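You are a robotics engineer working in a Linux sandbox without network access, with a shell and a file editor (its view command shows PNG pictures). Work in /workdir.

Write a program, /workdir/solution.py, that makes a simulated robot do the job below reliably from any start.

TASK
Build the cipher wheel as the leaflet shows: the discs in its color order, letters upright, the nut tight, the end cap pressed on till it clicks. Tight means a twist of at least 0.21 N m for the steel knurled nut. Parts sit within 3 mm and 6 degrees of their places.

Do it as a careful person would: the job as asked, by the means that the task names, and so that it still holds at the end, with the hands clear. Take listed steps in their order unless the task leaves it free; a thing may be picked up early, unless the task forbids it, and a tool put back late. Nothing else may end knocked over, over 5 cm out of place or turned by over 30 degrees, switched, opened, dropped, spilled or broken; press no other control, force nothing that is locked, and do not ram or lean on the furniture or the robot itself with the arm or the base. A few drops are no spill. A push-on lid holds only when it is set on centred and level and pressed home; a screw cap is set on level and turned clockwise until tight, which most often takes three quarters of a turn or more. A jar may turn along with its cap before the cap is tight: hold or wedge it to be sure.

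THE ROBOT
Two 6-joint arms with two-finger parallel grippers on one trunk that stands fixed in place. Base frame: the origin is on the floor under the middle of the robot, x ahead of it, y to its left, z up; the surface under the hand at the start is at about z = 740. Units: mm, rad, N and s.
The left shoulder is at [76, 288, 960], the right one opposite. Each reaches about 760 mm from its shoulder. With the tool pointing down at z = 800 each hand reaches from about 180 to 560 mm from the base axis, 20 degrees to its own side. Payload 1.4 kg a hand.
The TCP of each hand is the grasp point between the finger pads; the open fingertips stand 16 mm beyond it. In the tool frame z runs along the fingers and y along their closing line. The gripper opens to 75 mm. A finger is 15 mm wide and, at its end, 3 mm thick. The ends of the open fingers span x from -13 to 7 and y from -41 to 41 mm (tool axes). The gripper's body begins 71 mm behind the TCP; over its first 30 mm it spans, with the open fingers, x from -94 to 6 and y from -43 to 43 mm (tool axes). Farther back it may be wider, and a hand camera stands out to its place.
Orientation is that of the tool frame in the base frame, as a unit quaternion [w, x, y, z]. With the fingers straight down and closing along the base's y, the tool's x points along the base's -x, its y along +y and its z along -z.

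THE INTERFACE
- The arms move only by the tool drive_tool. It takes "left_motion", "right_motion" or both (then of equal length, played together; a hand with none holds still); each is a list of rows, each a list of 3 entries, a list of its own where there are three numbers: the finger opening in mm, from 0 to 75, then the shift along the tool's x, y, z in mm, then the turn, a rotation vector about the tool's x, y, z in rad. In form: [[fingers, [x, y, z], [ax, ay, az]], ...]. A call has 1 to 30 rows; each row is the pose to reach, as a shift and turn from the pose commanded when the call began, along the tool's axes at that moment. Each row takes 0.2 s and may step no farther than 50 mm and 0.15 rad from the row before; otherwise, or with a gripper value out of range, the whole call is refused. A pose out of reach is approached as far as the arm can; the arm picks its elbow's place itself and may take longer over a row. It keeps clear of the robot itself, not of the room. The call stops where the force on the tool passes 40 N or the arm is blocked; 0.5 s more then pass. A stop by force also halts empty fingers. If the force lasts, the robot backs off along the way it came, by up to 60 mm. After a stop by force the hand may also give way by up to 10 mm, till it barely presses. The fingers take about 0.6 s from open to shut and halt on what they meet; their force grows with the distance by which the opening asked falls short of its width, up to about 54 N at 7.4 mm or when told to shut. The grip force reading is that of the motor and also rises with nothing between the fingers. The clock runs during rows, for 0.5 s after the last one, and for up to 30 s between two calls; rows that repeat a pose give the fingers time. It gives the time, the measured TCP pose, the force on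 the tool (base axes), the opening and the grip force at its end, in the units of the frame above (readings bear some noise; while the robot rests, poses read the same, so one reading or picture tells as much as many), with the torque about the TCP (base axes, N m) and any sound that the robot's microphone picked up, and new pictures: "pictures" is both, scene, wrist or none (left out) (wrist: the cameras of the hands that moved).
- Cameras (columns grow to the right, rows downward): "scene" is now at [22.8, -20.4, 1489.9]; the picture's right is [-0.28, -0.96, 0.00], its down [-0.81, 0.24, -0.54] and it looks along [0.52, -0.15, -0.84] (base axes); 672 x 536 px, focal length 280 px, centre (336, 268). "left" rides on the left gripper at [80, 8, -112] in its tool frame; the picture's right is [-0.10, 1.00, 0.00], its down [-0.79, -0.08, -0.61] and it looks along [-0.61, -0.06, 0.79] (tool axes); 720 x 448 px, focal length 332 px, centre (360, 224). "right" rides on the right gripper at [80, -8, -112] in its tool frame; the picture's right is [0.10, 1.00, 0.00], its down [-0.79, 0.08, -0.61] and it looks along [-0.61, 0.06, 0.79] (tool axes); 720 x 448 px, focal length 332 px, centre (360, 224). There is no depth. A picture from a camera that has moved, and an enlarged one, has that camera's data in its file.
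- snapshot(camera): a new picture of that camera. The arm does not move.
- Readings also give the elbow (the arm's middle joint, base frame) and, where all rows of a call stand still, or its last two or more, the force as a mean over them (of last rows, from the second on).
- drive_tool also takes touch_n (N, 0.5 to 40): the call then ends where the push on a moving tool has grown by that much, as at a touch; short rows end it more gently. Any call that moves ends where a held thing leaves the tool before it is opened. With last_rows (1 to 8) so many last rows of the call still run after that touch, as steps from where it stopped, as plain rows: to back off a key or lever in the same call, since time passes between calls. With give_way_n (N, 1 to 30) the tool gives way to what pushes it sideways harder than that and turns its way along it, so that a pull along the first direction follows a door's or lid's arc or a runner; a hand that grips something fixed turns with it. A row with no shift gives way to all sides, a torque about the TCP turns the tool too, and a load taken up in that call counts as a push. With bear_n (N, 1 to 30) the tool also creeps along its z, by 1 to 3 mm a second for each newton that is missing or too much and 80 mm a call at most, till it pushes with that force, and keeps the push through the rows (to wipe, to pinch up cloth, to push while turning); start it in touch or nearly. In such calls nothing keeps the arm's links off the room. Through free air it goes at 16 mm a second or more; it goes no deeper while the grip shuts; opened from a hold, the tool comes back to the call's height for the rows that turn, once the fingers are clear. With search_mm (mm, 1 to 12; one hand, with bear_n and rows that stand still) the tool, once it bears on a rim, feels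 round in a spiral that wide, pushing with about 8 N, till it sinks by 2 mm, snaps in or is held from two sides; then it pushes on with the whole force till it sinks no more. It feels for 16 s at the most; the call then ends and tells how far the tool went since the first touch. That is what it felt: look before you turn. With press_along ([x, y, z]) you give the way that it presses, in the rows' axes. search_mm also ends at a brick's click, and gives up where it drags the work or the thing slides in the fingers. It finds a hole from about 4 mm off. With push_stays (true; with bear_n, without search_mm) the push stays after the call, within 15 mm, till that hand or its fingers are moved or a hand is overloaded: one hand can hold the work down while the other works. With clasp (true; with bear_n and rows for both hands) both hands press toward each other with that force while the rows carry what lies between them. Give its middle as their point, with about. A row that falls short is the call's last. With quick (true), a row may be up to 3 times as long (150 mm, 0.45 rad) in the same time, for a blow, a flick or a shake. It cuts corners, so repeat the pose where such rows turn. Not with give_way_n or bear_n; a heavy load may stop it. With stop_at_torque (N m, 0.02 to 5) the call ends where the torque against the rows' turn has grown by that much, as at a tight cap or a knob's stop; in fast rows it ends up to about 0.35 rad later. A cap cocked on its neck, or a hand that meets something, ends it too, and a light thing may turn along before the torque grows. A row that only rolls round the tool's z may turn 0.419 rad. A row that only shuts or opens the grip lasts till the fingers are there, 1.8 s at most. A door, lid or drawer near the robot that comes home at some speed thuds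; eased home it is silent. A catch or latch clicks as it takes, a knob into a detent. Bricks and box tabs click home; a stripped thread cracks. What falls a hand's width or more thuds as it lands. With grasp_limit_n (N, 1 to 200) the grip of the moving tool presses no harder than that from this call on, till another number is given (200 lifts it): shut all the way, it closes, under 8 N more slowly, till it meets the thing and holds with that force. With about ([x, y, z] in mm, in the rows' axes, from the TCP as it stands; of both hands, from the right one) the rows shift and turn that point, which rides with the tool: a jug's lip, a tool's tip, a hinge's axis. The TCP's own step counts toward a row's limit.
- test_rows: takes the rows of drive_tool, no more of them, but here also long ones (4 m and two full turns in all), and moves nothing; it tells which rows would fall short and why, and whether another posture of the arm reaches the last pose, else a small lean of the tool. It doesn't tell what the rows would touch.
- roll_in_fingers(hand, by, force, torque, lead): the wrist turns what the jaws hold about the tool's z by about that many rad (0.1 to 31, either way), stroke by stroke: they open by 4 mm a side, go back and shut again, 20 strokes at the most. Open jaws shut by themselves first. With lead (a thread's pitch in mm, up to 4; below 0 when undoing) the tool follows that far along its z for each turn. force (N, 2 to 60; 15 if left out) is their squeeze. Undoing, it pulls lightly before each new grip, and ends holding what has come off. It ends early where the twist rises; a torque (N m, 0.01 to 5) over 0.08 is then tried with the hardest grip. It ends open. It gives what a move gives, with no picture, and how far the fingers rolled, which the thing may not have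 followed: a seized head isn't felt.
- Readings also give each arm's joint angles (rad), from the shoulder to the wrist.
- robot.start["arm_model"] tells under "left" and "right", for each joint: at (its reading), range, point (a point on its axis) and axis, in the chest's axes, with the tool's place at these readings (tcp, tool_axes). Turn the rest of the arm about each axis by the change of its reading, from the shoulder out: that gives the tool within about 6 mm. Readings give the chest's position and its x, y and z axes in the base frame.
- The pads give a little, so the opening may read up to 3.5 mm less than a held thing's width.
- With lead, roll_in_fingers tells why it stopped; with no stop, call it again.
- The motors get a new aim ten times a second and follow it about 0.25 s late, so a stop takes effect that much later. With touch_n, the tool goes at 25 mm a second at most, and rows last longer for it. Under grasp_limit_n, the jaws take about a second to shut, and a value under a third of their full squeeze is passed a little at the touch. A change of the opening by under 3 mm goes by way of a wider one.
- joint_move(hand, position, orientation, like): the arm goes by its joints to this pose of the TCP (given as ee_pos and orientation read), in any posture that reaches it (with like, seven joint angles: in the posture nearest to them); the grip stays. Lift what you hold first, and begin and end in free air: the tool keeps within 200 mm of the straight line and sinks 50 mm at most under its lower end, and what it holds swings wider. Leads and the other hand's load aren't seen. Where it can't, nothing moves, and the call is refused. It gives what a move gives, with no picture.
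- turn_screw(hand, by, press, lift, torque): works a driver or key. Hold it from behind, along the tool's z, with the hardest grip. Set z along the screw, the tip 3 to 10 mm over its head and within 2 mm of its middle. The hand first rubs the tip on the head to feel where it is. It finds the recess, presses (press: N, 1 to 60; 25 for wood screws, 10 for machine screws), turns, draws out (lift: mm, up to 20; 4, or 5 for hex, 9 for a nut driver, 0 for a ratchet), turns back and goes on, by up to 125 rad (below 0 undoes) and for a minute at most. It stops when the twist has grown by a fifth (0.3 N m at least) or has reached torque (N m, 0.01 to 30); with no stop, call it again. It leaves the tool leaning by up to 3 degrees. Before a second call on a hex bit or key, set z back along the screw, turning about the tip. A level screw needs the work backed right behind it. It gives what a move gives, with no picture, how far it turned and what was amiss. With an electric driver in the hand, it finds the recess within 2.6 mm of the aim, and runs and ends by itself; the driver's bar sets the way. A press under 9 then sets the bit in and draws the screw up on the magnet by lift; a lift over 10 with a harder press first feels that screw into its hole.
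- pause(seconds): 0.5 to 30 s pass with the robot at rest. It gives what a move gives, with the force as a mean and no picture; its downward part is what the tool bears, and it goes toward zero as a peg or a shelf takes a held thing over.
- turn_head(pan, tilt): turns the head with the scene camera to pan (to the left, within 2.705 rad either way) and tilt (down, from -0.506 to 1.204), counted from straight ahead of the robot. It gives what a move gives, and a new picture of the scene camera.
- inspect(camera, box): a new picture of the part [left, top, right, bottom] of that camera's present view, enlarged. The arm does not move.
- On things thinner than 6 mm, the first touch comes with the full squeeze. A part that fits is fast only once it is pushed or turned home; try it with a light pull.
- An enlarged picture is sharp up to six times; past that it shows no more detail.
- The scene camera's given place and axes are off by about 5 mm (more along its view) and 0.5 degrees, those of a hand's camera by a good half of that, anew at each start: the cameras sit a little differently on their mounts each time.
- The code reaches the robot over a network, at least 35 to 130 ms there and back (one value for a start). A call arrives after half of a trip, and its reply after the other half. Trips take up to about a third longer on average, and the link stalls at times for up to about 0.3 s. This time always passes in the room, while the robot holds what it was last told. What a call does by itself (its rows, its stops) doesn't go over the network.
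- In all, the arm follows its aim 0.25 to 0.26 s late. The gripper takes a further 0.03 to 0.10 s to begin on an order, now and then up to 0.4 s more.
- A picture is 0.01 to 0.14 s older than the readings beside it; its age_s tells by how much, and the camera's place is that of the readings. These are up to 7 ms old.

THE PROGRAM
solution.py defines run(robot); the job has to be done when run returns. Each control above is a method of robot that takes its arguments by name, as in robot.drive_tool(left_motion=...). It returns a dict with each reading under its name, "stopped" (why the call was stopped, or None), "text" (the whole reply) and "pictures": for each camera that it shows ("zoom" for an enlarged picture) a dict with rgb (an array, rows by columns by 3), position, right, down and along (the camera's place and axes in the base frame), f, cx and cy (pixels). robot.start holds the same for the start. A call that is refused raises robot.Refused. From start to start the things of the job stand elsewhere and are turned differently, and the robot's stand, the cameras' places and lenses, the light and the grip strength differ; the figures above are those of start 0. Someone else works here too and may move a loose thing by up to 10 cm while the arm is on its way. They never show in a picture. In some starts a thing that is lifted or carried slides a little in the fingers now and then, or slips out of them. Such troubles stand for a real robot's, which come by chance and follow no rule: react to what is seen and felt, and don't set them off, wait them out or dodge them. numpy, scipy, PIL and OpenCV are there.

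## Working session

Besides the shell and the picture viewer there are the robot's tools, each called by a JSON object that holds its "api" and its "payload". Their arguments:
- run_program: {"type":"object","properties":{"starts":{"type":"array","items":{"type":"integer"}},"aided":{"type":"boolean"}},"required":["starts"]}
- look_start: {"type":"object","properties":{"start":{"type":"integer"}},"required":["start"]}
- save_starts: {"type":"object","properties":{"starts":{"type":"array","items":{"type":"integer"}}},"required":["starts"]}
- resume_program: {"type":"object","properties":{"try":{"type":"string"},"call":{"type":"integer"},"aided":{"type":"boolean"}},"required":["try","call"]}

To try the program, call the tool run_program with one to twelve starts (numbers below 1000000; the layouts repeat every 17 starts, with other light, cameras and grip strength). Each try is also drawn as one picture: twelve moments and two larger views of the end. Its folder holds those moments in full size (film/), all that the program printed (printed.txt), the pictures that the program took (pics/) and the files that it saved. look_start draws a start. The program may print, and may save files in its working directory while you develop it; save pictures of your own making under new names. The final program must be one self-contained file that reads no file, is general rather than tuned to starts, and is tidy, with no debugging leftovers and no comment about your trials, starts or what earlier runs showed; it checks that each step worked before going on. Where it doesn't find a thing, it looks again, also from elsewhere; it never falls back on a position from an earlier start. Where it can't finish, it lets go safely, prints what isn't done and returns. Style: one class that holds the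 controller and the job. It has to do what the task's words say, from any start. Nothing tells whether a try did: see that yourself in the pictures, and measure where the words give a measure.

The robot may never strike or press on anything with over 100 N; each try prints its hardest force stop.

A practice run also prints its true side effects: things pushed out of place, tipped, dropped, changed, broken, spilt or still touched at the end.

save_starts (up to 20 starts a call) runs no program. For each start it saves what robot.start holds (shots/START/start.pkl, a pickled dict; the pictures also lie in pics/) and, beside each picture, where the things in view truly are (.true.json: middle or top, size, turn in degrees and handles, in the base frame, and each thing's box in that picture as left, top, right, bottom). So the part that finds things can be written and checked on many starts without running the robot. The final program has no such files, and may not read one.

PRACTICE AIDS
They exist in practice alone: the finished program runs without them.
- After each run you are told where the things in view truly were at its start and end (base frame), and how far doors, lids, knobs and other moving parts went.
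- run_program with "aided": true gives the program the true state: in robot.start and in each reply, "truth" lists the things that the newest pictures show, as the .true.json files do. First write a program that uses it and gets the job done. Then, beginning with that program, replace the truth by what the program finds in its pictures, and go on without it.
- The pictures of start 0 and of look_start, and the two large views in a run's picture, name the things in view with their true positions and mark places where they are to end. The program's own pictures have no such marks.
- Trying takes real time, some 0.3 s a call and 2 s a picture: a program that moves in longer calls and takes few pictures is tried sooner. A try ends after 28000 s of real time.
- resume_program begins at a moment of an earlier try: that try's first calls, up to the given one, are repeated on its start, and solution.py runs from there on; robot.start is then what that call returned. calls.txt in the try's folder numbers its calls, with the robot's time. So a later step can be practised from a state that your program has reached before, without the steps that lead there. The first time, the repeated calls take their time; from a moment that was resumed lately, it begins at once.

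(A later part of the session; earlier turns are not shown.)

```bash
cd /workdir && sed -n 1,420p src/e_job.py
```

```text
# ---------------------------------------------------------------- the job

TILTS = np.arange(-30, 41, 5) * DEGREE
STROKE_TILTS = np.arange(0, 31, 5) * DEGREE
TURNS = np.arange(-180, 180, 10) * DEGREE
# Where a part is tried, in turn, around the place at which it seems to go in.
OFFSETS = np.vstack([np.zeros((2, 3)), circle(0, 0, 3, np.array([0, 3, 1, 4, 2, 5]) * math.pi / 3)])
# The match at which a thing counts as seen, and as plainly seen.
SURE, PLAIN = 0.22, 0.33
TRIES = 7


def make_thing(name, solids, width=0.0, opening=0.0, tip=0.0, seat=0.0, **more):
    """A thing of the job. It is grasped with the fingertips at the height tip, where it is width wide.

    On the foot it belongs at x. Its underside meets the foot at the height entry, is let go at lowest,
    after it has been lowered by fall, and ends at seat. A part is adrift from when it is grasped until
    it is known to stand again: if it leaves the fingers meanwhile, it may lie anyhow, most likely near its
    trail, the last stretch along which it was carried. Misses are places where it was looked for in vain,
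    and balks are poses in which the fingers did not get down beside it.
    """
    usual = {"place": None, "last_place": None, "slot": None, "last_slot": None, "adrift": False, "trail": None,
             "misses": [], "balks": [], "x": 0.0, "entry": AXLE_TOP, "lowest": seat, "rise": 44, "tilt": 26 * DEGREE,
             "offsets": (0,), "plain": PLAIN}
    thing = SimpleNamespace(name=name, solids=solids, width=width, opening=opening, tip=tip, seat=seat, **usual | more)
    thing.fall = thing.entry + HOVER - thing.lowest
    return thing


def first_good(plans):
    """The first of the plans that costs little, or else the cheapest; None if there is none."""
    tried = []
    for plan in filter(None, plans):
        tried.append(plan)
        if plan.cost < 6:
            break
    return min(tried, key=lambda plan: plan.cost, default=None)


class CipherWheelBuilder:
    def __init__(self, robot):
        self.robot, self.state, self.random = robot, robot.start, np.random.default_rng(0)
        self.arms = [SimpleNamespace(name=name, side=side, lean=np.eye(3), shift=np.zeros(3), camera=None,
                                     opening=75.0, held=None, grip=None, grasp=None, parked=False)
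                     for name, side in SIDE.items()]
        self.foot = make_thing("foot", foot_solids(), 7.8, 50, 85, rise=20)
        self.holder = make_thing("post holder", [])
        self.discs = [make_thing(f"{colour} disc", [DISC._replace(colour=colour)], 47, 66, 2.5, seat,
                                 lowest=max(seat, DISC_RELEASE))
                      for colour, seat in zip(DISC_ORDER, PLATE_TOP + DISC_HEIGHT * np.arange(len(DISC_ORDER)))]
        self.posts = [make_thing(f"{name} post", list(POST), 13, 30, 83, POST_SEAT, entry=PLATE_TOP, tilt=31 * DEGREE,
                                 slot=sign * HOLDER_SPAN, x=sign * POST_SPAN)
                      for name, sign in (("first", 1), ("second", -1))]
        self.bridge = make_thing("bridge", [BRIDGE], 23, 45, 2, BRIDGE_SEAT, offsets=spread(40, 20), plain=0.55)
        self.nut = make_thing("nut", [NUT], 28, 52, 3, THREAD_TOP, lowest=NUT_RELEASE)
        self.cap = make_thing("end cap", [CAP], 14.4, 40, 5, CAP_SEAT)
        self.built, self.nut_height, self.heard, self.setbacks = [], THREAD_TOP, "", 0
        self.scene, self.table, self.clutter = None, None, np.zeros((0, 3))
        self.surveyed, self.calibrated = False, False
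        self.update_models()

    # ---- the map

    def update_models(self):
        self.holder.solids = holder_solids([post.slot for post in self.posts if post.slot])
        self.foot.solids = foot_solids([disc.solids[0].colour for disc in self.discs if disc in self.built],
                                       [post.x for post in self.posts if post in self.built], self.bridge in self.built,
                                       self.nut_height if self.nut in self.built else None, self.cap in self.built)

    def loose_things(self):
        """The things that are on the table by themselves, the larger ones first."""
        things = [self.foot, self.holder, self.bridge, *self.discs, self.nut, self.cap]
        things += [post for post in self.posts if post.adrift]
        return [thing for thing in things if thing not in self.built and not self.arm_with(thing)]

    def arm_with(self, part):
        return next((arm for arm in self.arms if arm.held is part), None)

    def slot_place(self, slot):
        return frame(to_world(self.holder.place, [slot, 0, HOLDER.high - TENON]), axes=self.holder.place.axes)

    def place_of(self, part):
        return self.slot_place(part.slot) if part.slot else part.place

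    def seat_of(self, part, height):
        return frame(to_world(self.foot.place, [part.x, 0, height]), axes=self.foot.place.axes)

    def obstacles(self, without=None):
        points = np.vstack([self.clutter] + [to_world(thing.place, surface_points(thing.solids))
                                             for thing in self.loose_things() if thing.place])
        if without is None or self.place_of(without) is None:
            return points
        local = to_local(self.place_of(without), points)
        return points[np.all([solid_distance(solid, local) > 1 for solid in without.solids], axis=0)]

    def likely(self, origins, thing):
        """Those origins at which the thing would not overlap another one; for a dropped part, those near its trail."""
        if thing.adrift:
            return origins[cKDTree(thing.trail[:, :2]).query(origins[:, :2])[0] < 70 + 60 * self.setbacks]
        for other in self.loose_things():
            if other is not thing and other.place and not other.adrift:
                distance = solid_distance(other.solids[0], to_local(other.place, origins))
                origins = origins[distance > thing.solids[0].size[-1] - 8]
        return origins

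    def set_place(self, thing, seen, earlier):
        if not thing.adrift:
            thing.place = standing(seen, earlier)
            return
        if thing in self.posts and lean_of(seen) > 1.35:
            # A post's ends are alike. Of a lying one, the nearer end counts as its top and is grasped.
            arm = min(self.arms, key=lambda arm: radius_of(arm, seen.origin))
            if seen.axes[:, 2] @ turned(bearing_of(arm, to_world(seen, POST_MIDDLE)) * UP)[:, 0] > 0.1:
                seen = frame(to_world(seen, 2 * POST_MIDDLE), axes=seen.axes * [1, -1, -1])
        thing.place = seen if is_angular(thing.solids) else sloping(seen)

    # ---- moving

    def tool(self, arm):
        w, x, y, z = self.state[arm.name + "_orientation"]
        return frame(self.state[arm.name + "_ee_pos"] + arm.shift,
                     axes=arm.lean @ Rotation.from_quat([x, y, z, w]).as_matrix())

    def pose(self, arm):
        return pose_of(arm, self.tool(arm))

    def gap(self, arm):
        return self.state[arm.name + "_finger_gap"]

    def tip_height(self, arm):
        return to_world(self.tool(arm), FINGERTIPS)[:, 2].min() - TABLE

    def held_place(self, arm):
        return placed_in(self.tool(arm), arm.grip)

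    def drive(self, arm, rows, look=False, **options):
        """Plays the rows (opening, shift, turn) and returns why they were stopped, if they were."""
        rows = [[float(opening), list(map(float, shift)), list(map(float, turn))] for opening, shift, turn in rows]
        start = arm.held and self.held_place(arm)
        self.state = self.robot.drive_tool(**{arm.name + "_motion": rows}, pictures="wrist" if look else "none", **options)
        self.heard += str(self.state.get("heard") or "")
        arm.opening, arm.parked = rows[-1][0], False
        if arm.held:
            arm.held.trail = np.linspace(start.origin, self.held_place(arm).origin, 21)
            if self.gap(arm) < arm.held.width - 4:
                lost, arm.held = arm.held, None
                raise RuntimeError(f"the {lost.name} has slipped out of the fingers")
        return self.state["stopped"]

    def move(self, arm, *corners, opening=None, then=None, speed=40, look=False, **options):
        """Goes through the poses at that opening; then is the opening to end with."""
        opening = arm.opening if opening is None else opening
        start = self.pose(arm)
        poses = eased(np.array([start, *corners]), speed)
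        for first in range(0, len(poses), 18):
            chunk, axes = poses[first:first + 18], axes_of(start)
            turns = Rotation.from_matrix(axes.T @ axes_of(chunk)).as_rotvec()
            rows = [(opening, shift, turn) for shift, turn in zip((chunk - start)[:, :3] @ arm.lean.T @ axes, turns)]
            last = first + 18 >= len(poses)
            if last and (look or then is not None):
                rows.append((opening if then is None else then, *rows[-1][1:]))
            stopped = self.drive(arm, rows, look and last, **options)
            if stopped:
                raise RuntimeError(f"the {arm.name} arm was stopped on its way ({stopped})")
            start = chunk[-1]
            if np.linalg.norm(self.tool(arm).origin - start[:3]) > (55 if arm.held is self.foot else 25):
                raise RuntimeError(f"the {arm.name} arm does not get where it is sent")

    def travel(self, arm, goal, opening=None, look=True):
        for other in self.arms:
            if other is not arm:
                self.park(other)
        self.go_round(arm, goal, opening, look)

    def go_round(self, arm, goal, opening, look):
        vias = plan_route(arm, self.pose(arm), goal, self.obstacles(), self.random)
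        self.move(arm, *vias, goal, opening=opening, look=look)

    def park(self, arm):
        """Takes the hand to its side, out of the head's view; with no map yet, close by the shoulder."""
        if arm.parked:
            return
        corners = [np.r_[shoulder_of(arm) + [radius * math.cos(yaw), radius * math.sin(yaw), -10], yaw, 0, 0]
                   for radius, yaw in zip([170] * 4, np.linspace(bearing_of(arm, self.tool(arm).origin),
                                                                 arm.side * 55 * DEGREE, 4))]
        if self.table is None:
            self.move(arm, *corners)
        else:
            self.go_round(arm, corners[-1], None, False)
        arm.parked = True

    def feel_down(self, arm, depth, force, look=False):
        """Lowers the tool by depth at the most, and tells whether it has touched something."""
        down = self.tool(arm).axes.T @ arm.lean @ -UP
        steps = np.linspace(0, depth, min(30, math.ceil(max(depth, 1) / 5)) + 1)[1:]
        return bool(self.drive(arm, [(arm.opening, down * step, np.zeros(3)) for step in steps], look, touch_n=force))

    def set_fingers(self, arm, opening, look=False, **options):
        self.drive(arm, [(opening, np.zeros(3), np.zeros(3))], look, **options)

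    # ---- looking

    def survey(self):
        """Finds the loose things and the clutter around them with the head camera."""
        for arm in self.arms:
            self.park(arm)
        self.look_over_table(0.0 if self.table is None or self.foot.place else self.random.uniform(-0.3, 0.3))
        origins = grid(np.arange(180, 720, 3), spread(540, 3), [TABLE])
        origins = origins[depth_inside(self.table, origins) > -15]
        views = [self.zoom(origins[abs(origins[:, 1] - y) < 150]) for y in (260, -170)]
        earlier = [(thing, thing.place) for thing in self.loose_things()]
        for thing, _ in earlier:
            thing.place = None
        for thing, place in earlier:
            found = [seen for view in views for seen in search_table(view, thing.solids, self.likely(origins, thing))]
            if place:
                found.append(SimpleNamespace(origin=place.origin, axes=place.axes, match=PLAIN))
            for seen in found:
                doubts = sum(np.linalg.norm((seen.origin - miss)[:2]) < 20 for miss in thing.misses)
                seen.match *= 0.6 ** (doubts + bool(place and np.linalg.norm(seen.origin - place.origin) > 130))
            best = max(found, key=lambda seen: seen.match, default=None)
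            if best and best.match > SURE:
                self.set_place(thing, best, place)
                for view in views:
                    paint_solids(view.clear, view, thing.solids[thing is self.foot:], best, 0, 1)
        self.update_clutter()

    def look_over_table(self, pan):
        """Takes the head's picture and marks what is accounted for in it: bare table, the leaflet and the arms."""
        self.state = self.robot.turn_head(pan=pan, tilt=1.08)
        self.scene = scene = make_view(self.state["pictures"]["scene"])
        scene.known, scene.leaflet = table_mask(scene), leaflet_points(scene)
        self.table = table_outline(scene, scene.known)
        if len(scene.leaflet):
            paint_hull(scene.known, scene, scene.leaflet, 1, 4)
        for arm in self.arms:
            joints = [joint + circle(0, 0, 70) for joint in (shoulder_of(arm), self.state[arm.name + "_elbow"])]
            paint_hull(scene.known, scene, np.vstack([*joints, to_world(self.tool(arm), HAND)]), 1, 4)

    def update_clutter(self):
        """All that the head sees on the table, other than the known things, is clutter to be kept clear of."""
        for thing in self.loose_things():
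            if thing.place:
                paint_solids(self.scene.known, self.scene, thing.solids, thing.place, 1, 3)
        self.clutter = np.vstack([self.scene.leaflet, clutter_points(self.scene, self.scene.known, self.table)])

    def zoom(self, points, factor=3.2):
        """An enlarged picture of that stretch of the table; the dark floor would spoil its exposure."""
        size, pixels = np.array(self.scene.clear.shape[::-1]), project(self.scene, points)
        half = size / factor / 2
        middle = np.clip([pixels[:, 0].mean(), pixels[:, 1].max() + 6 - half[1]], half, size - half)
        box = [int(value) for value in np.r_[middle - half, middle + half]]
        return make_view(self.robot.inspect(camera="scene", box=box)["pictures"]["zoom"])

    def hand_view(self, arm, doubt=0.7):
        """The hand camera's picture, set right for the arm's errors, with the hand and its load marked as hidden.

        It also measures how the load sits in the fingers.
        """
        view, tool = self.plain_hand_view(arm)
        if arm.held:
            hide_hand(view, tool, self.gap(arm) / 2, front_only=True)
            view.screens = [(thing.solids, thing.place) for thing in (self.foot, self.holder) if thing.place]
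            fit = fit_held_post if arm.held in self.posts else fit_held
            seen = fit(view, tool, arm.held.solids, placed_in(tool, arm.grasp), doubt)
            arm.grip, view.screens = seen_from(tool, seen), []
            if seen.slid:
                arm.grasp = arm.grip
            paint_solids(view.clear, view, arm.held.solids, seen, 0, 2)
        hide_hand(view, tool, self.gap(arm) / 2)
        return view

    def plain_hand_view(self, arm):
        pictures = self.state["pictures"]
        if arm.name not in pictures:
            pictures.update(self.robot.snapshot(camera=arm.name)["pictures"])
        view, tool = make_view(pictures[arm.name]), self.tool(arm)
        if arm.camera:
            vars(view).update(vars(placed_in(tool, arm.camera)))
        return view, tool

    def sight(self, arm, thing, reach, lean=None):
        """Measures a thing with the hand camera, looking wider if it has been moved. Returns the view."""
        view = self.hand_view(arm)
        lean = lean or (1.5 if thing is self.foot else 0.7) * DEGREE
        rise = max(4, min(10, 0.4 * thing.solids[0].size[0])) if reach > 10 else 4
        find = partial(locate_foot if thing is self.foot else locate, rise=rise, lean=lean)
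        find = locate_fallen if thing.adrift else find
        seen = find(view, thing.solids, thing.place, reach)
        outlined = thing is self.foot and seen.quality > 0.6
        if seen.match < thing.plain and not outlined:
            middle = to_world(thing.place, thing.solids[0].high / 2 * UP)[:2]
            origins = self.likely(grid(middle[0] + spread(135, 3), middle[1] + spread(135, 3), [TABLE]), thing)
            for start in search_table(view, thing.solids, origins, 2):
                elsewhere = find(view, thing.solids, start if thing.adrift else standing(start, thing.place), 6)
                if elsewhere.match > max(seen.match, PLAIN):
                    seen = elsewhere
        if seen.match < SURE and not outlined:
            thing.misses.append(thing.place.origin)
            raise RuntimeError(f"the {thing.name} is not where it was seen")
        thing.adrift &= thing in self.posts or lean_of(seen) > 0.1 or seen.origin[2] > TABLE + 6
        self.note(arm, view, thing, seen, turned(np.cross(seen.axes[:, 2], UP)) if thing is self.foot else np.eye(3))
        thing.misses.clear()
        return view

    def glance(self, arm, thing, rise):
        """Measures a thing once more from close by, unless it is hidden or in deep shade there."""
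        view = self.hand_view(arm)
        seen = locate(view, thing.solids, thing.place, 5, rise, (2 if thing.adrift else 0.7) * DEGREE)
        if seen.match > PLAIN:
            self.note(arm, view, thing, seen, np.eye(3))

    def note(self, arm, view, thing, seen, turn):
        """Enters a sighting in the map. A standing thing also corrects the arm's height, and its lean by turn."""
        if not thing.adrift:
            pivot = self.tool(arm).origin
            rise = (TABLE - (pivot + turn @ (seen.origin - pivot))[2]) * UP
            for place in (view, seen):
                place.origin, place.axes = pivot + turn @ (place.origin - pivot) + rise, turn @ place.axes
            arm.lean, arm.shift = turn @ arm.lean, arm.shift + rise
        self.set_place(thing, seen, thing.place)

    def viewpoint(self, arm, point, unrest=0.0):
        """A pose from which the hand camera sees the point; unrest varies the choice."""
        poses = holding_poses(point + 160 * UP, bearing_of(arm, point) + spread(60, 10) * DEGREE, TILTS[TILTS >= 0])
        poses[:, :2] -= (50 + 200 * poses[:, 4:5]) * np.c_[np.cos(poses[:, 3]), np.sin(poses[:, 3])]
        shifts = np.pad(np.vstack([np.zeros(3), circle(0, 30, 70, np.arange(6) * math.pi / 3)]), ((0, 0), (0, 3)))
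        plans = []
        for shift in shifts:
            costs = holding_costs(arm, poses + shift, -15, 85, self.obstacles()) + 4 * shift.any()
            costs += np.minimum(viewing_costs(poses + shift, point), 20) + unrest * self.random.random(len(costs))
            plans.append(SimpleNamespace(cost=costs.min(), pose=poses[costs.argmin()] + shift))
        return min(plans, key=lambda plan: plan.cost).pose

    def look_at(self, point, unrest=0.0):
        """Takes the nearer hand's camera to where it sees the point, and returns that arm."""
        arm = min(self.arms, key=lambda arm: radius_of(arm, point))
        self.travel(arm, self.viewpoint(arm, point, unrest), None if arm.held else 75)
        return arm

    def require(self, thing):
        """Searches the table with the hand cameras for a thing that the head has not found."""
        if thing.place:
            return
        points = grid([300, 460], [-200, 0, 200, 360], [TABLE])
        if thing.last_place:
            points = points[np.argsort(np.linalg.norm(points - thing.last_place.origin, axis=1))]
        if thing.adrift:
            points = np.vstack([thing.trail[[len(thing.trail) // 2, -1, 0]] * [1, 1, 0] + TABLE * UP, points])
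        for look, point in enumerate(self.likely(points, thing) if self.calibrated else ()):
            view = self.hand_view(self.look_at(point, look + self.setbacks))
            origins = self.likely(grid(point[0] + spread(170, 3), point[1] + spread(170, 3), [TABLE]), thing)
            found = self.search_dropped(view, thing, origins) if thing.adrift else search_table(view, thing.solids, origins)
            best = max(found, key=lambda seen: seen.match, default=None)
            if best and best.match > 2 * SURE:
                self.set_place(thing, best, None)
                self.update_clutter()
                return
        raise RuntimeError(f"the {thing.name} is not to be seen")

    def search_dropped(self, view, part, origins):
        """Candidates for a dropped part. Much else looks like a post, so what is known is left out for that."""
        for other in self.loose_things() if part in self.posts else ():
            if other.place:
                paint_solids(view.clear, view, other.solids[other in (self.foot, self.holder):], other.place, 0, 6)
        starts = sorted(search_table(view, part.solids, origins), key=lambda seen: -seen.match)[:2]
        if part in self.posts and self.holder.place:
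            starts.append(self.slot_place(part.last_slot))
        found = [locate_fallen(view, part.solids, start, 10) for start in starts]
        return [seen for seen in found if math.hypot(*to_local(self.foot.place, seen.origin)[:2]) > 15]

    def shows_seated(self, arm, part, reach):
        view, solids = self.sight(arm, self.foot, reach), moved(part.solids, part.seat, part.x)
        colour = shown_colour(view, solids[-1], self.foot.place)
        view.screens = [(self.foot.solids, self.foot.place)]
        return showing(view, solids, self.foot.place) * colour > (SURE / 2 if part in self.posts else SURE)

    def confirm_seated(self, part, arm=None):
        """Looks, from more than one side if need be, whether the part is in its place on the foot, and notes it if so."""
        self.built.append(part)
        self.update_models()
        seated = False
        try:
            seated = arm and self.shows_seated(arm, part, 8) or any(
                self.shows_seated(self.look_at(self.foot.place.origin + 60 * UP, unrest), part, 14) for unrest in (3, 6))
        finally:
            if not seated:
                self.built.remove(part)
                self.update_models()
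        return seated

    def measure_errors(self, arm):
        """Finds the camera's place by the fingertips, and returns the arm's lean and shift as judged by the foot."""
        for attempt in range(3):
            self.travel(arm, self.viewpoint(arm, self.foot.place.origin, 3 * attempt), 75)
            view, tool = self.plain_hand_view(arm)
            tips = fit_fingertips(view, tool, self.gap(arm) / 2)
            if tips.quality < 0.5:
                continue
            arm.camera = seen_from(frame(tips.origin, axes=tool.axes), view)
            view = self.hand_view(arm)
            plate = locate(view, [PLATE], self.foot.place, 45, 16, 4 * DEGREE)
            seen = locate_foot(view, self.foot.solids, plate, 8, 8, 3 * DEGREE)
            if seen.match > PLAIN:
                lean = self.foot.place.axes @ seen.axes.T
                return lean, self.foot.place.origin - tool.origin - lean @ (seen.origin - tool.origin)
        raise RuntimeError(f"the {arm.name} camera does not show the foot and the fingertips")

    def calibrate(self):
        """Brings both hands into line with the head's map. That counts only if the foot has stayed put meanwhile."""
        before = self.foot.place
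        errors = [self.measure_errors(arm) for arm in self.arms]
        self.survey()
        corners = outline(PLATE, 0)[0]
        if not self.foot.place or abs(to_world(self.foot.place, corners) - to_world(before, corners)).max() > 5:
            raise RuntimeError("the foot has been moved")
        for arm, (lean, shift) in zip(self.arms, errors):
            arm.lean, arm.shift = lean, shift
```

```bash
cd /workdir && sed -n 421,700p src/e_job.py
```

```text
        self.calibrated = True

    # ---- choosing hand and pose

    def is_directed(self, part, place):
        """Whether the fingers have to close on the part from two given sides."""
        return part is self.bridge or lean_of(place) > ASLANT

    def holds(self, arm, part, place, rise, opening, offset):
        """The poses in which the arm could hold the part at that place, and their costs, by tilt and yaw."""
        yaws = yaw_of(place) + (np.array([0, math.pi]) if self.is_directed(part, place) else TURNS)
        bearing = bearing_of(arm, place.origin)
        poses = gripping_poses(part, place, bearing + wrapped(yaws - bearing), TILTS, offset)
        costs = holding_costs(arm, poses, rise, opening, self.obstacles(part)) + self.unrest(len(poses))
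        costs += viewing_costs(raised(poses, rise), to_world(place, part.solids[0].high * UP))
        costs += sum(15 * (stride(poses - balk) < 130) for balk in part.balks)
        x, _, z = (-place.axes[:, 2] @ axes_of(poses)).T
        costs += (np.maximum(abs(np.arctan2(x, z)) - STEEPEST + 0.1, 0) / 0.1) ** 2
        return poses.reshape(len(TILTS), -1, 6), costs.reshape(len(TILTS), -1)

    def unrest(self, count):
        """Random costs, so that a step is tried in another way after each setback."""
        return 1.5 * self.setbacks * (self.random.random(count) + self.random.random())

    def plan_transfer(self, part, target, rise, tilts=(-1, 1)):
        """The best arm to bring the part to the target, and its pose for taking it; None if there is none.

        The tool keeps its tilt, which must suit the target; only a post can be swivelled in the fingers on the way.
        """
        best, askew = SimpleNamespace(cost=np.inf), (TILTS < tilts[0]) | (TILTS > tilts[1])
        for arm, offset in product(self.arms, part.offsets):
            poses, take = self.holds(arm, part, self.place_of(part), part.rise, part.opening, offset)
            _, put = self.holds(arm, part, target, rise, part.width + 12, offset)
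            put[askew] = put[~askew].min() + 12 if part in self.posts else np.inf
            costs = take[:, :, None] + put[:, None, :] + 0.5 * arm.parked + math.sqrt(2 * abs(offset))
            if part is self.foot:
                costs[:, ~np.eye(len(TURNS), dtype=bool)] = np.inf
            choice = np.unravel_index(costs.argmin(), costs.shape)[:2]
            if costs.min() < best.cost:
                best = SimpleNamespace(cost=costs.min(), arm=arm, take=poses[choice], take_cost=take[choice], offset=offset)
        return best if best.cost < np.inf else None

    def plan_relay(self, part, site):
        carrier = min(self.arms, key=lambda arm: radius_of(arm, part.place.origin))
        return first_good(self.plan_transfer(part, target, part.rise) for target in self.free_places(part, carrier, site))

    def plan_assembly(self, part):
        """The plan for taking the part straight to the foot; None if it is better moved to a handier place first."""
        plan = self.plan_transfer(part, self.seat_of(part, part.lowest), part.fall, (-11 * DEGREE, part.tilt))
        detour = plan and plan.take_cost > 12 and part not in self.posts and self.plan_relay(part, self.foot.place)
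        return None if detour and detour.cost + 5 < plan.take_cost else plan

    def free_places(self, part, carrier, site):
        """Free places for the part from where it can be taken to the foot's site, the best first."""
        spots = grid(np.arange(260, 560, 10), np.arange(-340, 440, 10), [TABLE])
        size, builder = np.hypot(*(part.solids[0].size + (0,))[:2]), min(self.arms, key=lambda a: radius_of(a, site.origin))
        taken = np.vstack([self.obstacles(part), to_world(site, surface_points(self.foot.solids))])
        room = cKDTree(taken[:, :2]).query(spots[:, :2])[0] - size
        headroom = cKDTree(taken).query(spots + 130 * UP)[0]
        costs = 10 * (shortfall(room, 40) + shortfall(headroom, 90) + shortfall(depth_inside(self.table, spots) - size, 40))
        costs += np.maximum(radius_of(carrier, spots) - 490, 0) / 20 + np.maximum(radius_of(builder, spots) - 450, 0) / 20
        costs += np.linalg.norm(spots - (part.place or part.last_place).origin, axis=1) / 1000
        for _ in range(6):
            spot = spots[costs.argmin()]
            costs[np.linalg.norm(spots - spot, axis=1) < 40] = np.inf
            yield frame(spot, bearing_of(carrier, spot))

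    def plan_site(self):
        """The place for the foot from which the arms reach it and the parts best, and the parts that are in its way."""
        here = self.foot.place
        sites = np.vstack([here.origin, grid(np.arange(280, 520, 10), spread(200, 10), [TABLE])])
        radii = np.array([radius_of(arm, sites) for arm in self.arms])
        costs = np.linalg.norm(sites - here.origin, axis=1) / 150 + 2.0 * (np.arange(len(sites)) > 0)
        costs += (np.maximum(radii - 470, 0) / 80).sum(0) + np.maximum(radii.min(0) - 460, 0) / 25 + 20 * (radii.min(0) > 505)
        plate = PLATE._replace(high=200)
        blocking = {}
        for thing in self.loose_things()[1:]:
            points = to_world(thing.place, surface_points(thing.solids[:1]))
            room = solid_distance(plate, (points - sites[:, None]) @ here.axes).min(1)
            direct = np.any([(radius < 520) & (radius_of(arm, thing.place.origin) < 575)
                             for arm, radius in zip(self.arms, radii)], axis=0)
            blocking[thing.name] = room < 14
            if thing is self.holder:
                costs[1:] += 100 * shortfall(room[1:], 40)
                costs += 20 * ~direct
            else:
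                costs += 1.5 * (blocking[thing.name] | ~direct)
        fixed = self.clutter[self.clutter[:, 2] < TABLE + 20]
        room = cKDTree(fixed[:, :2]).query(sites[1:, :2])[0] - math.hypot(*PLATE.size)
        costs[1:] += 10 * shortfall(room, 20) + 100 * shortfall(depth_inside(self.table, sites[1:]), 90)
        best = costs.argmin()
        return frame(sites[best], axes=here.axes), [t for t in self.loose_things()[2:] if best and blocking[t.name][best]]

    # ---- handling

    def take(self, part, planner):
        """Grasps and lifts the part as the planner says, planning anew if it lies elsewhere. Returns the arm."""
        for _ in range(4):
            plan = planner()
            if plan is None:
                return None
            self.travel(plan.arm, raised(plan.take, part.rise), part.opening)
            self.sight(plan.arm, self.holder if part.slot else part, 18)
            change = self.grasp_pose(part, plan) - plan.take
            if np.linalg.norm(change[:3]) < 15 and abs(change[3]) < 0.2:
                self.grasp(plan.arm, part, plan)
                return plan.arm
        raise RuntimeError(f"the {part.name} does not stay in its place")

    def grasp_pose(self, part, plan):
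        place, yaw = self.place_of(part), plan.take[3]
        if self.is_directed(part, place):
            yaw += wrapped(yaw_of(place) - yaw, math.pi)
        return gripping_poses(part, place, [yaw], [plan.take[4]], plan.offset)[0]

    def check_grip(self, arm, part):
        if abs(self.gap(arm) - part.width) > 2.5:
            raise RuntimeError(f"the fingers have not closed on the {part.name}")

    def close_in(self, arm, part, plan):
        """Lowers the open fingers round the part and shuts them. For a low part they first feel for the table."""
        above = min(max(solid.high for solid in part.solids) - part.tip + 8, part.rise)
        self.move(arm, raised(self.grasp_pose(part, plan), above))
        low, landmark = part.tip < 10 and not part.adrift, self.holder if part.slot else part

        def height():
            return self.tip_height(arm) if low else (self.pose(arm) - self.grasp_pose(part, plan))[2]

        for force in (4, 8):
            touched = self.feel_down(arm, height() + 8 * low, force, look=True) and low
            if height() > 6:
                self.glance(arm, landmark, 10)
            if height() < 6:
                break
        else:
            part.balks.append(plan.take)
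            raise RuntimeError(f"the fingers do not get down beside the {part.name}")
        if touched:
            arm.shift = arm.shift - height() * UP
        self.glance(arm, landmark, 0.5 if touched else 3)
        goal = np.r_[raised(self.grasp_pose(part, plan), low)[:4], self.pose(arm)[4:]]
        self.move(arm, goal, then=0, grasp_limit_n=200)

    def grasp(self, arm, part, plan):
        """Grasps the part, lifts it and measures how it sits in the fingers."""
        self.close_in(arm, part, plan)
        part.last_place, part.last_slot = self.place_of(part), part.slot or part.last_slot
        if not part.adrift:
            part.trail = part.last_place.origin[None]
        part.place, part.slot, part.adrift, part.balks = None, None, part is not self.foot, []
        self.update_models()
        self.check_grip(arm, part)
        grip = seen_from(self.tool(arm), part.last_place)
        squared = turned(np.cross(grip.axes[:, 2], unit(grip.axes[:, 2] * [1, 0, 1])))
        arm.held = part
        arm.grip = arm.grasp = frame(grip.origin * [1, 0, 1], axes=squared @ grip.axes)
        self.move(arm, raised(self.pose(arm), 42 if part is self.foot else 28), speed=15, look=True)
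        if part is not self.foot and lean_of(part.last_place) < 1:
            self.hand_view(arm, 1.6)
            arm.grasp = arm.grip

    def upright_tilt(self, arm):
        """The tool's tilt at which its load is upright."""
        x, _, z = -arm.grip.axes[:, 2]
        return math.atan2(x, z)

    def holds_well(self, arm):
        return -16 * DEGREE < self.upright_tilt(arm) < arm.held.tilt + 8 * DEGREE

    def airy_poses(self, arm, height, tilts):
        """Tool poses, one for each tilt, that have the pads at that height above a free spot of the table."""
        spots, obstacles = grid(np.arange(260, 560, 30), np.arange(-340, 440, 30), [TABLE + height]), self.obstacles()
        room = np.minimum(cKDTree(obstacles[:, :2]).query(spots[:, :2])[0], depth_inside(self.table, spots))
        drawbacks = 10 * shortfall(room, 110) + np.linalg.norm(spots - self.tool(arm).origin, axis=1) / 300
        drawbacks += np.maximum(abs(radius_of(arm, spots) - 370) - 90, 0) / 10
        plans = []
        for k in np.argsort(drawbacks)[:16]:
            poses = holding_poses(spots[k], bearing_of(arm, spots[k]) + TURNS, tilts)
            poses[:, :3] = spots[k] - axes_of(poses) @ PAD
            costs = holding_costs(arm, poses, 25, arm.held.width, obstacles, tilt_counts=False)
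            costs = costs.reshape(len(tilts), -1).max(0) + drawbacks[k]
            plans.append(SimpleNamespace(cost=costs.min(), poses=poses[costs.argmin()::len(TURNS)]))
        best = min(plans, key=lambda plan: plan.cost)
        if best.cost == np.inf:
            raise RuntimeError(f"there is no room to handle the {arm.held.name}")
        return best.poses

    def swivel(self, arm):
        """Stands the held post on the table and, with a light grip, turns the tool about the pads to a handy tilt."""
        tilts = np.linspace(np.clip(self.upright_tilt(arm), -STEEPEST, STEEPEST), 15 * DEGREE, 5)
        poses = self.airy_poses(arm, np.linalg.norm(arm.grip.origin - PAD), tilts)
        self.travel(arm, raised(poses[0], 25), look=False)
        self.feel_down(arm, 45, 4)
        end, offset = self.held_place(arm).origin, self.pose(arm) - poses[0]
        self.drive(arm, [(0, np.zeros(3), np.zeros(3))] * 3, grasp_limit_n=1)
        try:
            self.move(arm, *[raised(poses[k] + offset, -1.5 * k) for k in range(1, len(poses))], speed=20)
        finally:
            self.set_fingers(arm, 0, grasp_limit_n=200)
        x, _, z = to_local(self.tool(arm), end) - PAD
        swing = turned([0, math.atan2(x, z) - self.upright_tilt(arm), 0])
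        arm.grip = frame(PAD + [x, 0, z], axes=swing @ arm.grip.axes)
        self.move(arm, raised(self.pose(arm), 25), speed=15)

    def right_post(self, arm):
        """Measures in free air how the held post sits in the fingers, and swivels it if it is askew."""
        for _ in range(3):
            if not self.holds_well(arm):
                self.swivel(arm)
            self.travel(arm, self.airy_poses(arm, 155, [25 * DEGREE])[0])
            view, tool = self.plain_hand_view(arm)
            hide_hand(view, tool, self.gap(arm) / 2, front_only=True)
            arm.grasp = seen_from(tool, find_swung_post(view, tool, placed_in(tool, arm.grip)))
            self.hand_view(arm, 1.6)
            arm.grasp = arm.grip
            if self.holds_well(arm):
                return

    def carrying_pose(self, arm, target, yaw):
        """The tool pose near that yaw which has the held part upright at the target."""
        turn = yaw + math.pi / 2 - math.atan2(arm.grip.axes[1, 1], arm.grip.axes[1, 0])
        if is_angular(arm.held.solids):
            turn += wrapped(yaw_of(target) - turn, math.pi)
        axes = turned(turn * UP) @ arm.grip.axes.T
        return pose_of(arm, frame(target.origin - axes @ arm.grip.origin, axes=axes))

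    def plan_putting(self, arm, target, rise):
        """The best yaw of the tool for lowering the held part by rise to the target; None if it is out of reach."""
        now = self.pose(arm)[3]
        yaws = [now] if arm.held is self.foot else bearing_of(arm, target.origin) + TURNS
        poses = np.array([self.carrying_pose(arm, target, yaw) for yaw in yaws])
        costs = holding_costs(arm, poses, rise, arm.held.width + 12, self.obstacles()) + 0.1 * abs(poses[:, 3] - now)
        costs += np.minimum(viewing_costs(raised(poses, rise), target.origin), 20) + self.unrest(len(poses))
        if arm.held in self.posts:
            behind_discs = np.cos(poses[:, 3] - yaw_of(self.foot.place)) * np.sign(arm.held.x) > 0.6
            costs += 2 * behind_discs
        if costs.min() == np.inf:
            return None
        return SimpleNamespace(cost=costs.min(), yaw=poses[costs.argmin(), 3], target=target)

    def release(self, arm, rise):
        part, arm.held = arm.held, None
        self.set_fingers(arm, part.width + (7 if part in self.posts else 16))
        self.move(arm, raised(self.pose(arm), rise), speed=25, look=True)

    def put_down(self, arm, targets):
        """Sets the held part down at the first of the targets that suits the arm."""
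        part = arm.held
        plan = first_good(self.plan_putting(arm, target, 30) for target in targets)
        if plan is None:
            self.lay_down(arm)
            raise RuntimeError(f"the {part.name} could not be set down upright")
        target = plan.target
        self.travel(arm, raised(self.carrying_pose(arm, target, plan.yaw), 30), look=False)
        for force in (10, 14) if part is self.foot else (4, 8):
            self.feel_down(arm, self.held_place(arm).origin[2] - target.origin[2] + 14, force)
            if self.held_place(arm).origin[2] < target.origin[2] + 8:
                break
        part.adrift = False
        self.set_place(part, self.held_place(arm), part.last_place)
        self.release(arm, 62 if part is self.foot else part.rise)
        self.sight(arm, part, 12)

    def lay_down(self, arm):
        """Lowers the load as it hangs until it touches the table, and lets go."""
        self.travel(arm, self.airy_poses(arm, 150, [0.0])[0], look=False)
        self.feel_down(arm, 145, 8)
        self.release(arm, 62)

    def relay(self, part, site):
        """Moves a part to a free place that is handy for the foot's site."""
        arm = self.take(part, partial(self.plan_relay, part, site))
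        if arm is None:
            raise RuntimeError(f"the {part.name} is out of reach")
        self.put_down(arm, self.free_places(part, arm, site))

    def peek(self, arm, part, plan):
        """Takes the held part to the foot, but so far aside that the camera still sees the axle's tip."""
        above = raised(self.carrying_pose(arm, plan.target, plan.yaw), part.fall)
        ahead, left = turned(above[3] * UP).T[:2]
```

```bash
cd /workdir && sed -n 701,980p src/e_job.py
```

```text
        hidden = part.solids[0].size[0] + 9 - HOVER * math.tan(above[4] + CAMERA_SLANT)
        aside = np.outer([1, 0.5, 0], ahead) * max(hidden, 0) * (part not in self.posts)
        if part is self.bridge:
            aside = np.outer([25, -25, 0], left)
        poses = above + np.pad(aside, ((0, 0), (0, 3)))
        self.travel(arm, poses[np.minimum(reach_margin(arm, poses), 3).argmax()])
        self.sight(arm, self.foot, 14)

    def line_up(self, arm, part, yaw, offset):
        """Brings the held part, by eye, just above where it goes in, or beside that by the offset."""
        for look in range(7):
            if not self.holds_well(arm):
                raise RuntimeError(f"the {part.name} has turned in the fingers")
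            target, here = self.seat_of(part, part.entry + 6), self.pose(arm)
            target.origin += offset
            step = self.carrying_pose(arm, target, yaw) - here
            if abs(step[3:] * [is_angular(part.solids), 1, 1]).max() < (1.5 + 0.5 * look) * DEGREE:
                step = np.r_[target.origin - self.held_place(arm).origin, 0, 0, 0]
                if -4 < step[2] < 2.5:
                    step[2] = 0
                    if look and np.linalg.norm(step) < 0.7 + 0.15 * look:
                        return
            self.move(arm, here + step, speed=20, look=True)
            self.sight(arm, self.foot, 6, lean=0.3 * DEGREE)

    def lower_in(self, arm, part, slack):
        """Lowers the held part by feel, and tells whether it has gone in; it may hang lower than it seems by slack."""
        for force in (5, 9):
            height = self.held_place(arm).origin[2] - TABLE
            self.feel_down(arm, height - part.lowest + 6 * (part.lowest == part.seat), force)
            miss = self.held_place(arm).origin - self.seat_of(part, part.lowest).origin
            if miss[2] < max(4, slack + 2.5):
                return np.hypot(*miss[:2]) < 12
        return False

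    def depth_error(self, arm, part):
        """How far off the part seems to be while it rests where it should have gone in.

        Its height is known then, and what the picture gets wrong in that, it gets wrong along the line of sight.
        """
        view = self.sight(arm, self.foot, 6, lean=0.3 * DEGREE)
        place = self.held_place(arm).origin
        ray, error = place - view.origin, place[2] - TABLE - part.entry
        return ray * error / ray[2] * (-7 < error < 10)

    def insert(self, arm, part, plan):
        """Brings the held part to the foot and feels it in, trying round about if it does not go in at once."""
        self.peek(arm, part, plan)
        error, slack = np.zeros(3), 0
        for offset in OFFSETS:
            self.line_up(arm, part, plan.yaw, error * [1, 1, error[2] > 0] + offset)
            if self.lower_in(arm, part, slack):
                return
            error = self.depth_error(arm, part)
            slack = max(slack, error[2])
            sunk = TABLE + part.entry - self.held_place(arm).origin[2]
            self.move(arm, raised(self.pose(arm), 8 + max(sunk, 0)), speed=15)
        raise RuntimeError(f"the {part.name} does not go on")

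    def press_cap(self, arm):
        for force in (14, 22, 30):
            if "snap" not in self.heard:
                self.feel_down(arm, force + 10, force)
        if "snap" not in self.heard:
            raise RuntimeError("the end cap does not click")

    # ---- the steps

    def get_ready(self):
        """Calibrates both hands and sets the foot where they reach it."""
        self.require(self.foot)
        self.empty_hands()
        if not self.calibrated:
            self.calibrate()
        for thing in self.loose_things():
            self.require(thing)
        site, in_the_way = self.plan_site()
        for part in in_the_way:
            self.relay(part, site)
        if np.linalg.norm(site.origin - self.foot.place.origin) > 10:
            arm = self.take(self.foot, lambda: self.plan_transfer(self.foot, frame(site.origin, axes=self.foot.place.axes), 62))
            if arm is None:
                raise RuntimeError("the foot is out of reach")
            self.put_down(arm, [frame(site.origin, axes=self.foot.last_place.axes)])

    def fetch(self, part):
        """Returns the arm that holds the part, and its plan for setting it on the foot."""
        for _ in range(3):
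            arm = self.arm_with(part)
            doubtful = arm is not None
            if not arm:
                self.empty_hands()
                self.require(self.holder if part.slot else part)
                if part in self.posts and not any(post in self.built for post in self.posts):
                    self.order_posts()
                arm = self.take(part, lambda: self.plan_assembly(part))
            if not arm:
                if part in self.posts:
                    break
                self.relay(part, self.foot.place)
                continue
            if part in self.posts and (doubtful or not self.holds_well(arm)):
                self.right_post(arm)
            plan = self.holds_well(arm) and self.plan_putting(arm, self.seat_of(part, part.lowest), part.fall)
            if plan:
                return arm, plan
            self.empty_hands()
        raise RuntimeError(f"no hand brings the {part.name} to the foot")

    def has_landed_well(self, part):
        """Looks whether a part that has left the fingers above its seat has gone on."""
        if not part.adrift or self.arm_with(part) or part is self.cap and "snap" not in self.heard:
            return False
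        passed = np.linalg.norm((part.trail - self.seat_of(part, 0).origin)[:, :2], axis=1).min() < 30
        return passed and self.confirm_seated(part)

    def add(self, part):
        self.require(self.foot)
        if self.has_landed_well(part):
            return
        (arm, plan), self.heard = self.fetch(part), ""
        self.insert(arm, part, plan)
        if part is self.cap:
            self.press_cap(arm)
        self.release(arm, max(40, part.fall - 6))
        if not self.confirm_seated(part, arm):
            raise RuntimeError(f"the {part.name} is not seen in its place")

    def order_posts(self):
        """The first post is the one that is easier to take, and goes into the farther hole."""
        first, second = self.posts
        arm = min(self.arms, key=lambda arm: radius_of(arm, self.holder.place.origin))
        if radius_of(arm, self.seat_of(first, 0).origin) < radius_of(arm, self.seat_of(second, 0).origin):
            first.x, second.x = second.x, first.x
        if first.slot and second.slot:
            costs = {}
            for _ in range(2):
                first.slot, second.slot = second.slot, first.slot
                plan = self.plan_assembly(first)
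                costs[first.slot] = plan.cost if plan else np.inf
            first.slot, second.slot = sorted(costs, key=costs.get)

    def stroke_poses(self, yaws, tilts):
        return holding_poses(self.foot.place.origin + (NUT_SEAT + 5) * UP, yaws, tilts, PAD * UP)

    def plan_strokes(self):
        """The arm, tilt and range of yaws that turn the nut fastest."""
        best = SimpleNamespace(time=np.inf)
        obstacles = self.obstacles(self.foot)
        for arm in self.arms:
            yaws = bearing_of(arm, self.foot.place.origin) + spread(100, 5) * DEGREE
            for tilt in STROKE_TILTS:
                poses = self.stroke_poses(yaws, [tilt])
                runs, count = ndimage.label((reach_margin(arm, poses) > 5) & (clearance(poses, obstacles, self.nut.opening) > 8))
                for run in range(1, count + 1):
                    span = yaws[runs == run]
                    time = 3.5 / (np.ptp(span) + 1e-3) + (2.8 if tilt else 1.0) + tilt + 0.1 * arm.parked
                    if time < best.time and np.ptp(span) > 0.5:
                        best = SimpleNamespace(time=time, arm=arm, tilt=tilt, first=span[-1], last=span[0])
        if best.time == np.inf:
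            raise RuntimeError("no hand can turn the nut")
        return best

    def turn_about_axle(self, plan, angle, opening, **options):
        axis = self.tool(plan.arm).axes.T @ UP if plan.tilt else -UP
        angles = np.linspace(0, angle, math.ceil(abs(angle) / (0.14 if plan.tilt else 0.26)) + 1)
        rows = [(opening, np.zeros(3), axis * turn) for turn in angles]
        return self.drive(plan.arm, rows, about=(PAD * UP).tolist(), **options)

    def open_round_nut(self, plan, yaw):
        """Opens the fingers, turns them back to the yaw and centres them on the nut."""
        self.turn_about_axle(plan, yaw - self.pose(plan.arm)[3], self.nut.opening, look=True)
        self.sight(plan.arm, self.foot, 6)
        self.move(plan.arm, self.stroke_poses([yaw], [plan.tilt])[0])

    def tighten(self):
        """Runs the nut down in strokes with a light grip, then twists it tight with a hard one."""
        self.require(self.foot)
        plan = self.plan_strokes()
        arm = plan.arm
        poses = self.stroke_poses(np.linspace(plan.last, plan.first, 9), STROKE_TILTS)
        entry = poses[holding_costs(arm, poses, 30, self.nut.opening, self.obstacles(self.foot)).argmin()]
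        self.travel(arm, raised(entry, 30), self.nut.opening)
        self.sight(arm, self.foot, 14)
        self.move(arm, self.stroke_poses([entry[3]], [entry[4]])[0], speed=15)
        self.move(arm, self.stroke_poses([entry[3]], [plan.tilt])[0], speed=25)
        for _ in range(round(9 * 2 * math.pi / (plan.first - plan.last))):
            self.open_round_nut(plan, plan.first)
            stopped = self.turn_about_axle(plan, plan.last - plan.first, 0, grasp_limit_n=12, stop_at_torque=0.12)
            self.check_grip(arm, self.nut)
            descent = NUT_LEAD * (plan.first - self.pose(arm)[3]) / (2 * math.pi)
            self.nut_height = max(NUT_SEAT, self.nut_height - descent)
            self.update_models()
            if (stopped or self.nut_height == NUT_SEAT) and self.twist_tight(plan):
                break
        else:
            raise RuntimeError("the nut does not get tight")
        self.set_fingers(arm, self.nut.opening)
        self.move(arm, self.stroke_poses([self.pose(arm)[3]], [entry[4]])[0], speed=25)
        self.move(arm, raised(self.pose(arm), 30), speed=25, look=True)
        view = self.sight(arm, self.foot, 8)
        shown = max(np.arange(NUT_SEAT, THREAD_TOP + 1), key=lambda z: showing(view, moved([NUT], z), self.foot.place))
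        if min(shown, self.nut_height) > NUT_SEAT + 2.5:
            raise RuntimeError("the nut sticks above the bridge")
        self.nut_height = NUT_SEAT
        self.update_models()

    def twist_tight(self, plan):
        """Twists the nut in small steps, leaning on it so that the foot stays put. Tells whether it is tight."""
        arm, twists = plan.arm, []
        self.open_round_nut(plan, min(plan.first, plan.last + 2.2))
        self.set_fingers(arm, 0, grasp_limit_n=200)
        self.check_grip(arm, self.nut)
        self.move(arm, raised(self.pose(arm), -10), speed=10)
        while self.pose(arm)[3] > plan.last + 0.05 and len(twists) < 30:
            axis = self.tool(arm).axes.T @ UP
            self.drive(arm, [(0, np.zeros(3), -0.08 * axis)] * 3, about=(PAD * UP).tolist())
            twists.append(self.state[arm.name + "_moment"][2])
            if len(twists) >= 3 and np.median(twists[-3:]) > NUT_TWIST + WRIST_FRICTION + 0.08:
                tight = True
                break
        else:
            tight = False
        self.move(arm, raised(self.pose(arm), 10), speed=10)
        return tight

    def back_off(self):
        """Opens the empty hands a little and lifts the hands clear of what they were working on."""
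        for arm in self.arms:
            if arm.held is self.foot:
                self.put_down(arm, [self.foot.last_place])
            elif not arm.parked:
                if not arm.held:
                    self.set_fingers(arm, min(75, max(arm.opening, self.gap(arm) + 8)))
                self.move(arm, raised(self.pose(arm), 25), speed=15)

    def empty_hands(self):
        for arm in self.arms:
            if arm.held and arm.held not in self.posts and self.foot.place:
                self.put_down(arm, self.free_places(arm.held, arm, self.foot.place))
            elif arm.held:
                self.lay_down(arm)

    def withdraw(self):
        self.empty_hands()
        for arm in self.arms:
            self.park(arm)

    def attempt(self, title, action, tries):
        """Tries the action, with a fresh look at the table after each setback, and tells whether it is done."""
        for self.setbacks in range(tries):
            try:
                if not self.surveyed:
                    if self.table is not None:
                        self.back_off()
                    self.survey()
                    self.surveyed = True
                action()
                return True
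            except (RuntimeError, self.robot.Refused) as trouble:
                print(f"Trying to {title}: {trouble}.")
                self.surveyed = False
        return False

    def build(self):
        steps = [("set the foot within reach", self.get_ready)]
        steps += [(f"put on the {part.name}", partial(self.add, part))
                  for part in (*self.discs, *self.posts, self.bridge, self.nut)]
        steps += [("tighten the nut", self.tighten), ("press on the end cap", partial(self.add, self.cap))]
        while steps and self.attempt(*steps[0], TRIES):
            steps.pop(0)
        self.attempt("take the hands away", self.withdraw, 2)
        print("Not done: " + "; ".join(title for title, _ in steps) + "." if steps else "The cipher wheel is built.")


def run(robot):
    CipherWheelBuilder(robot).build()
```

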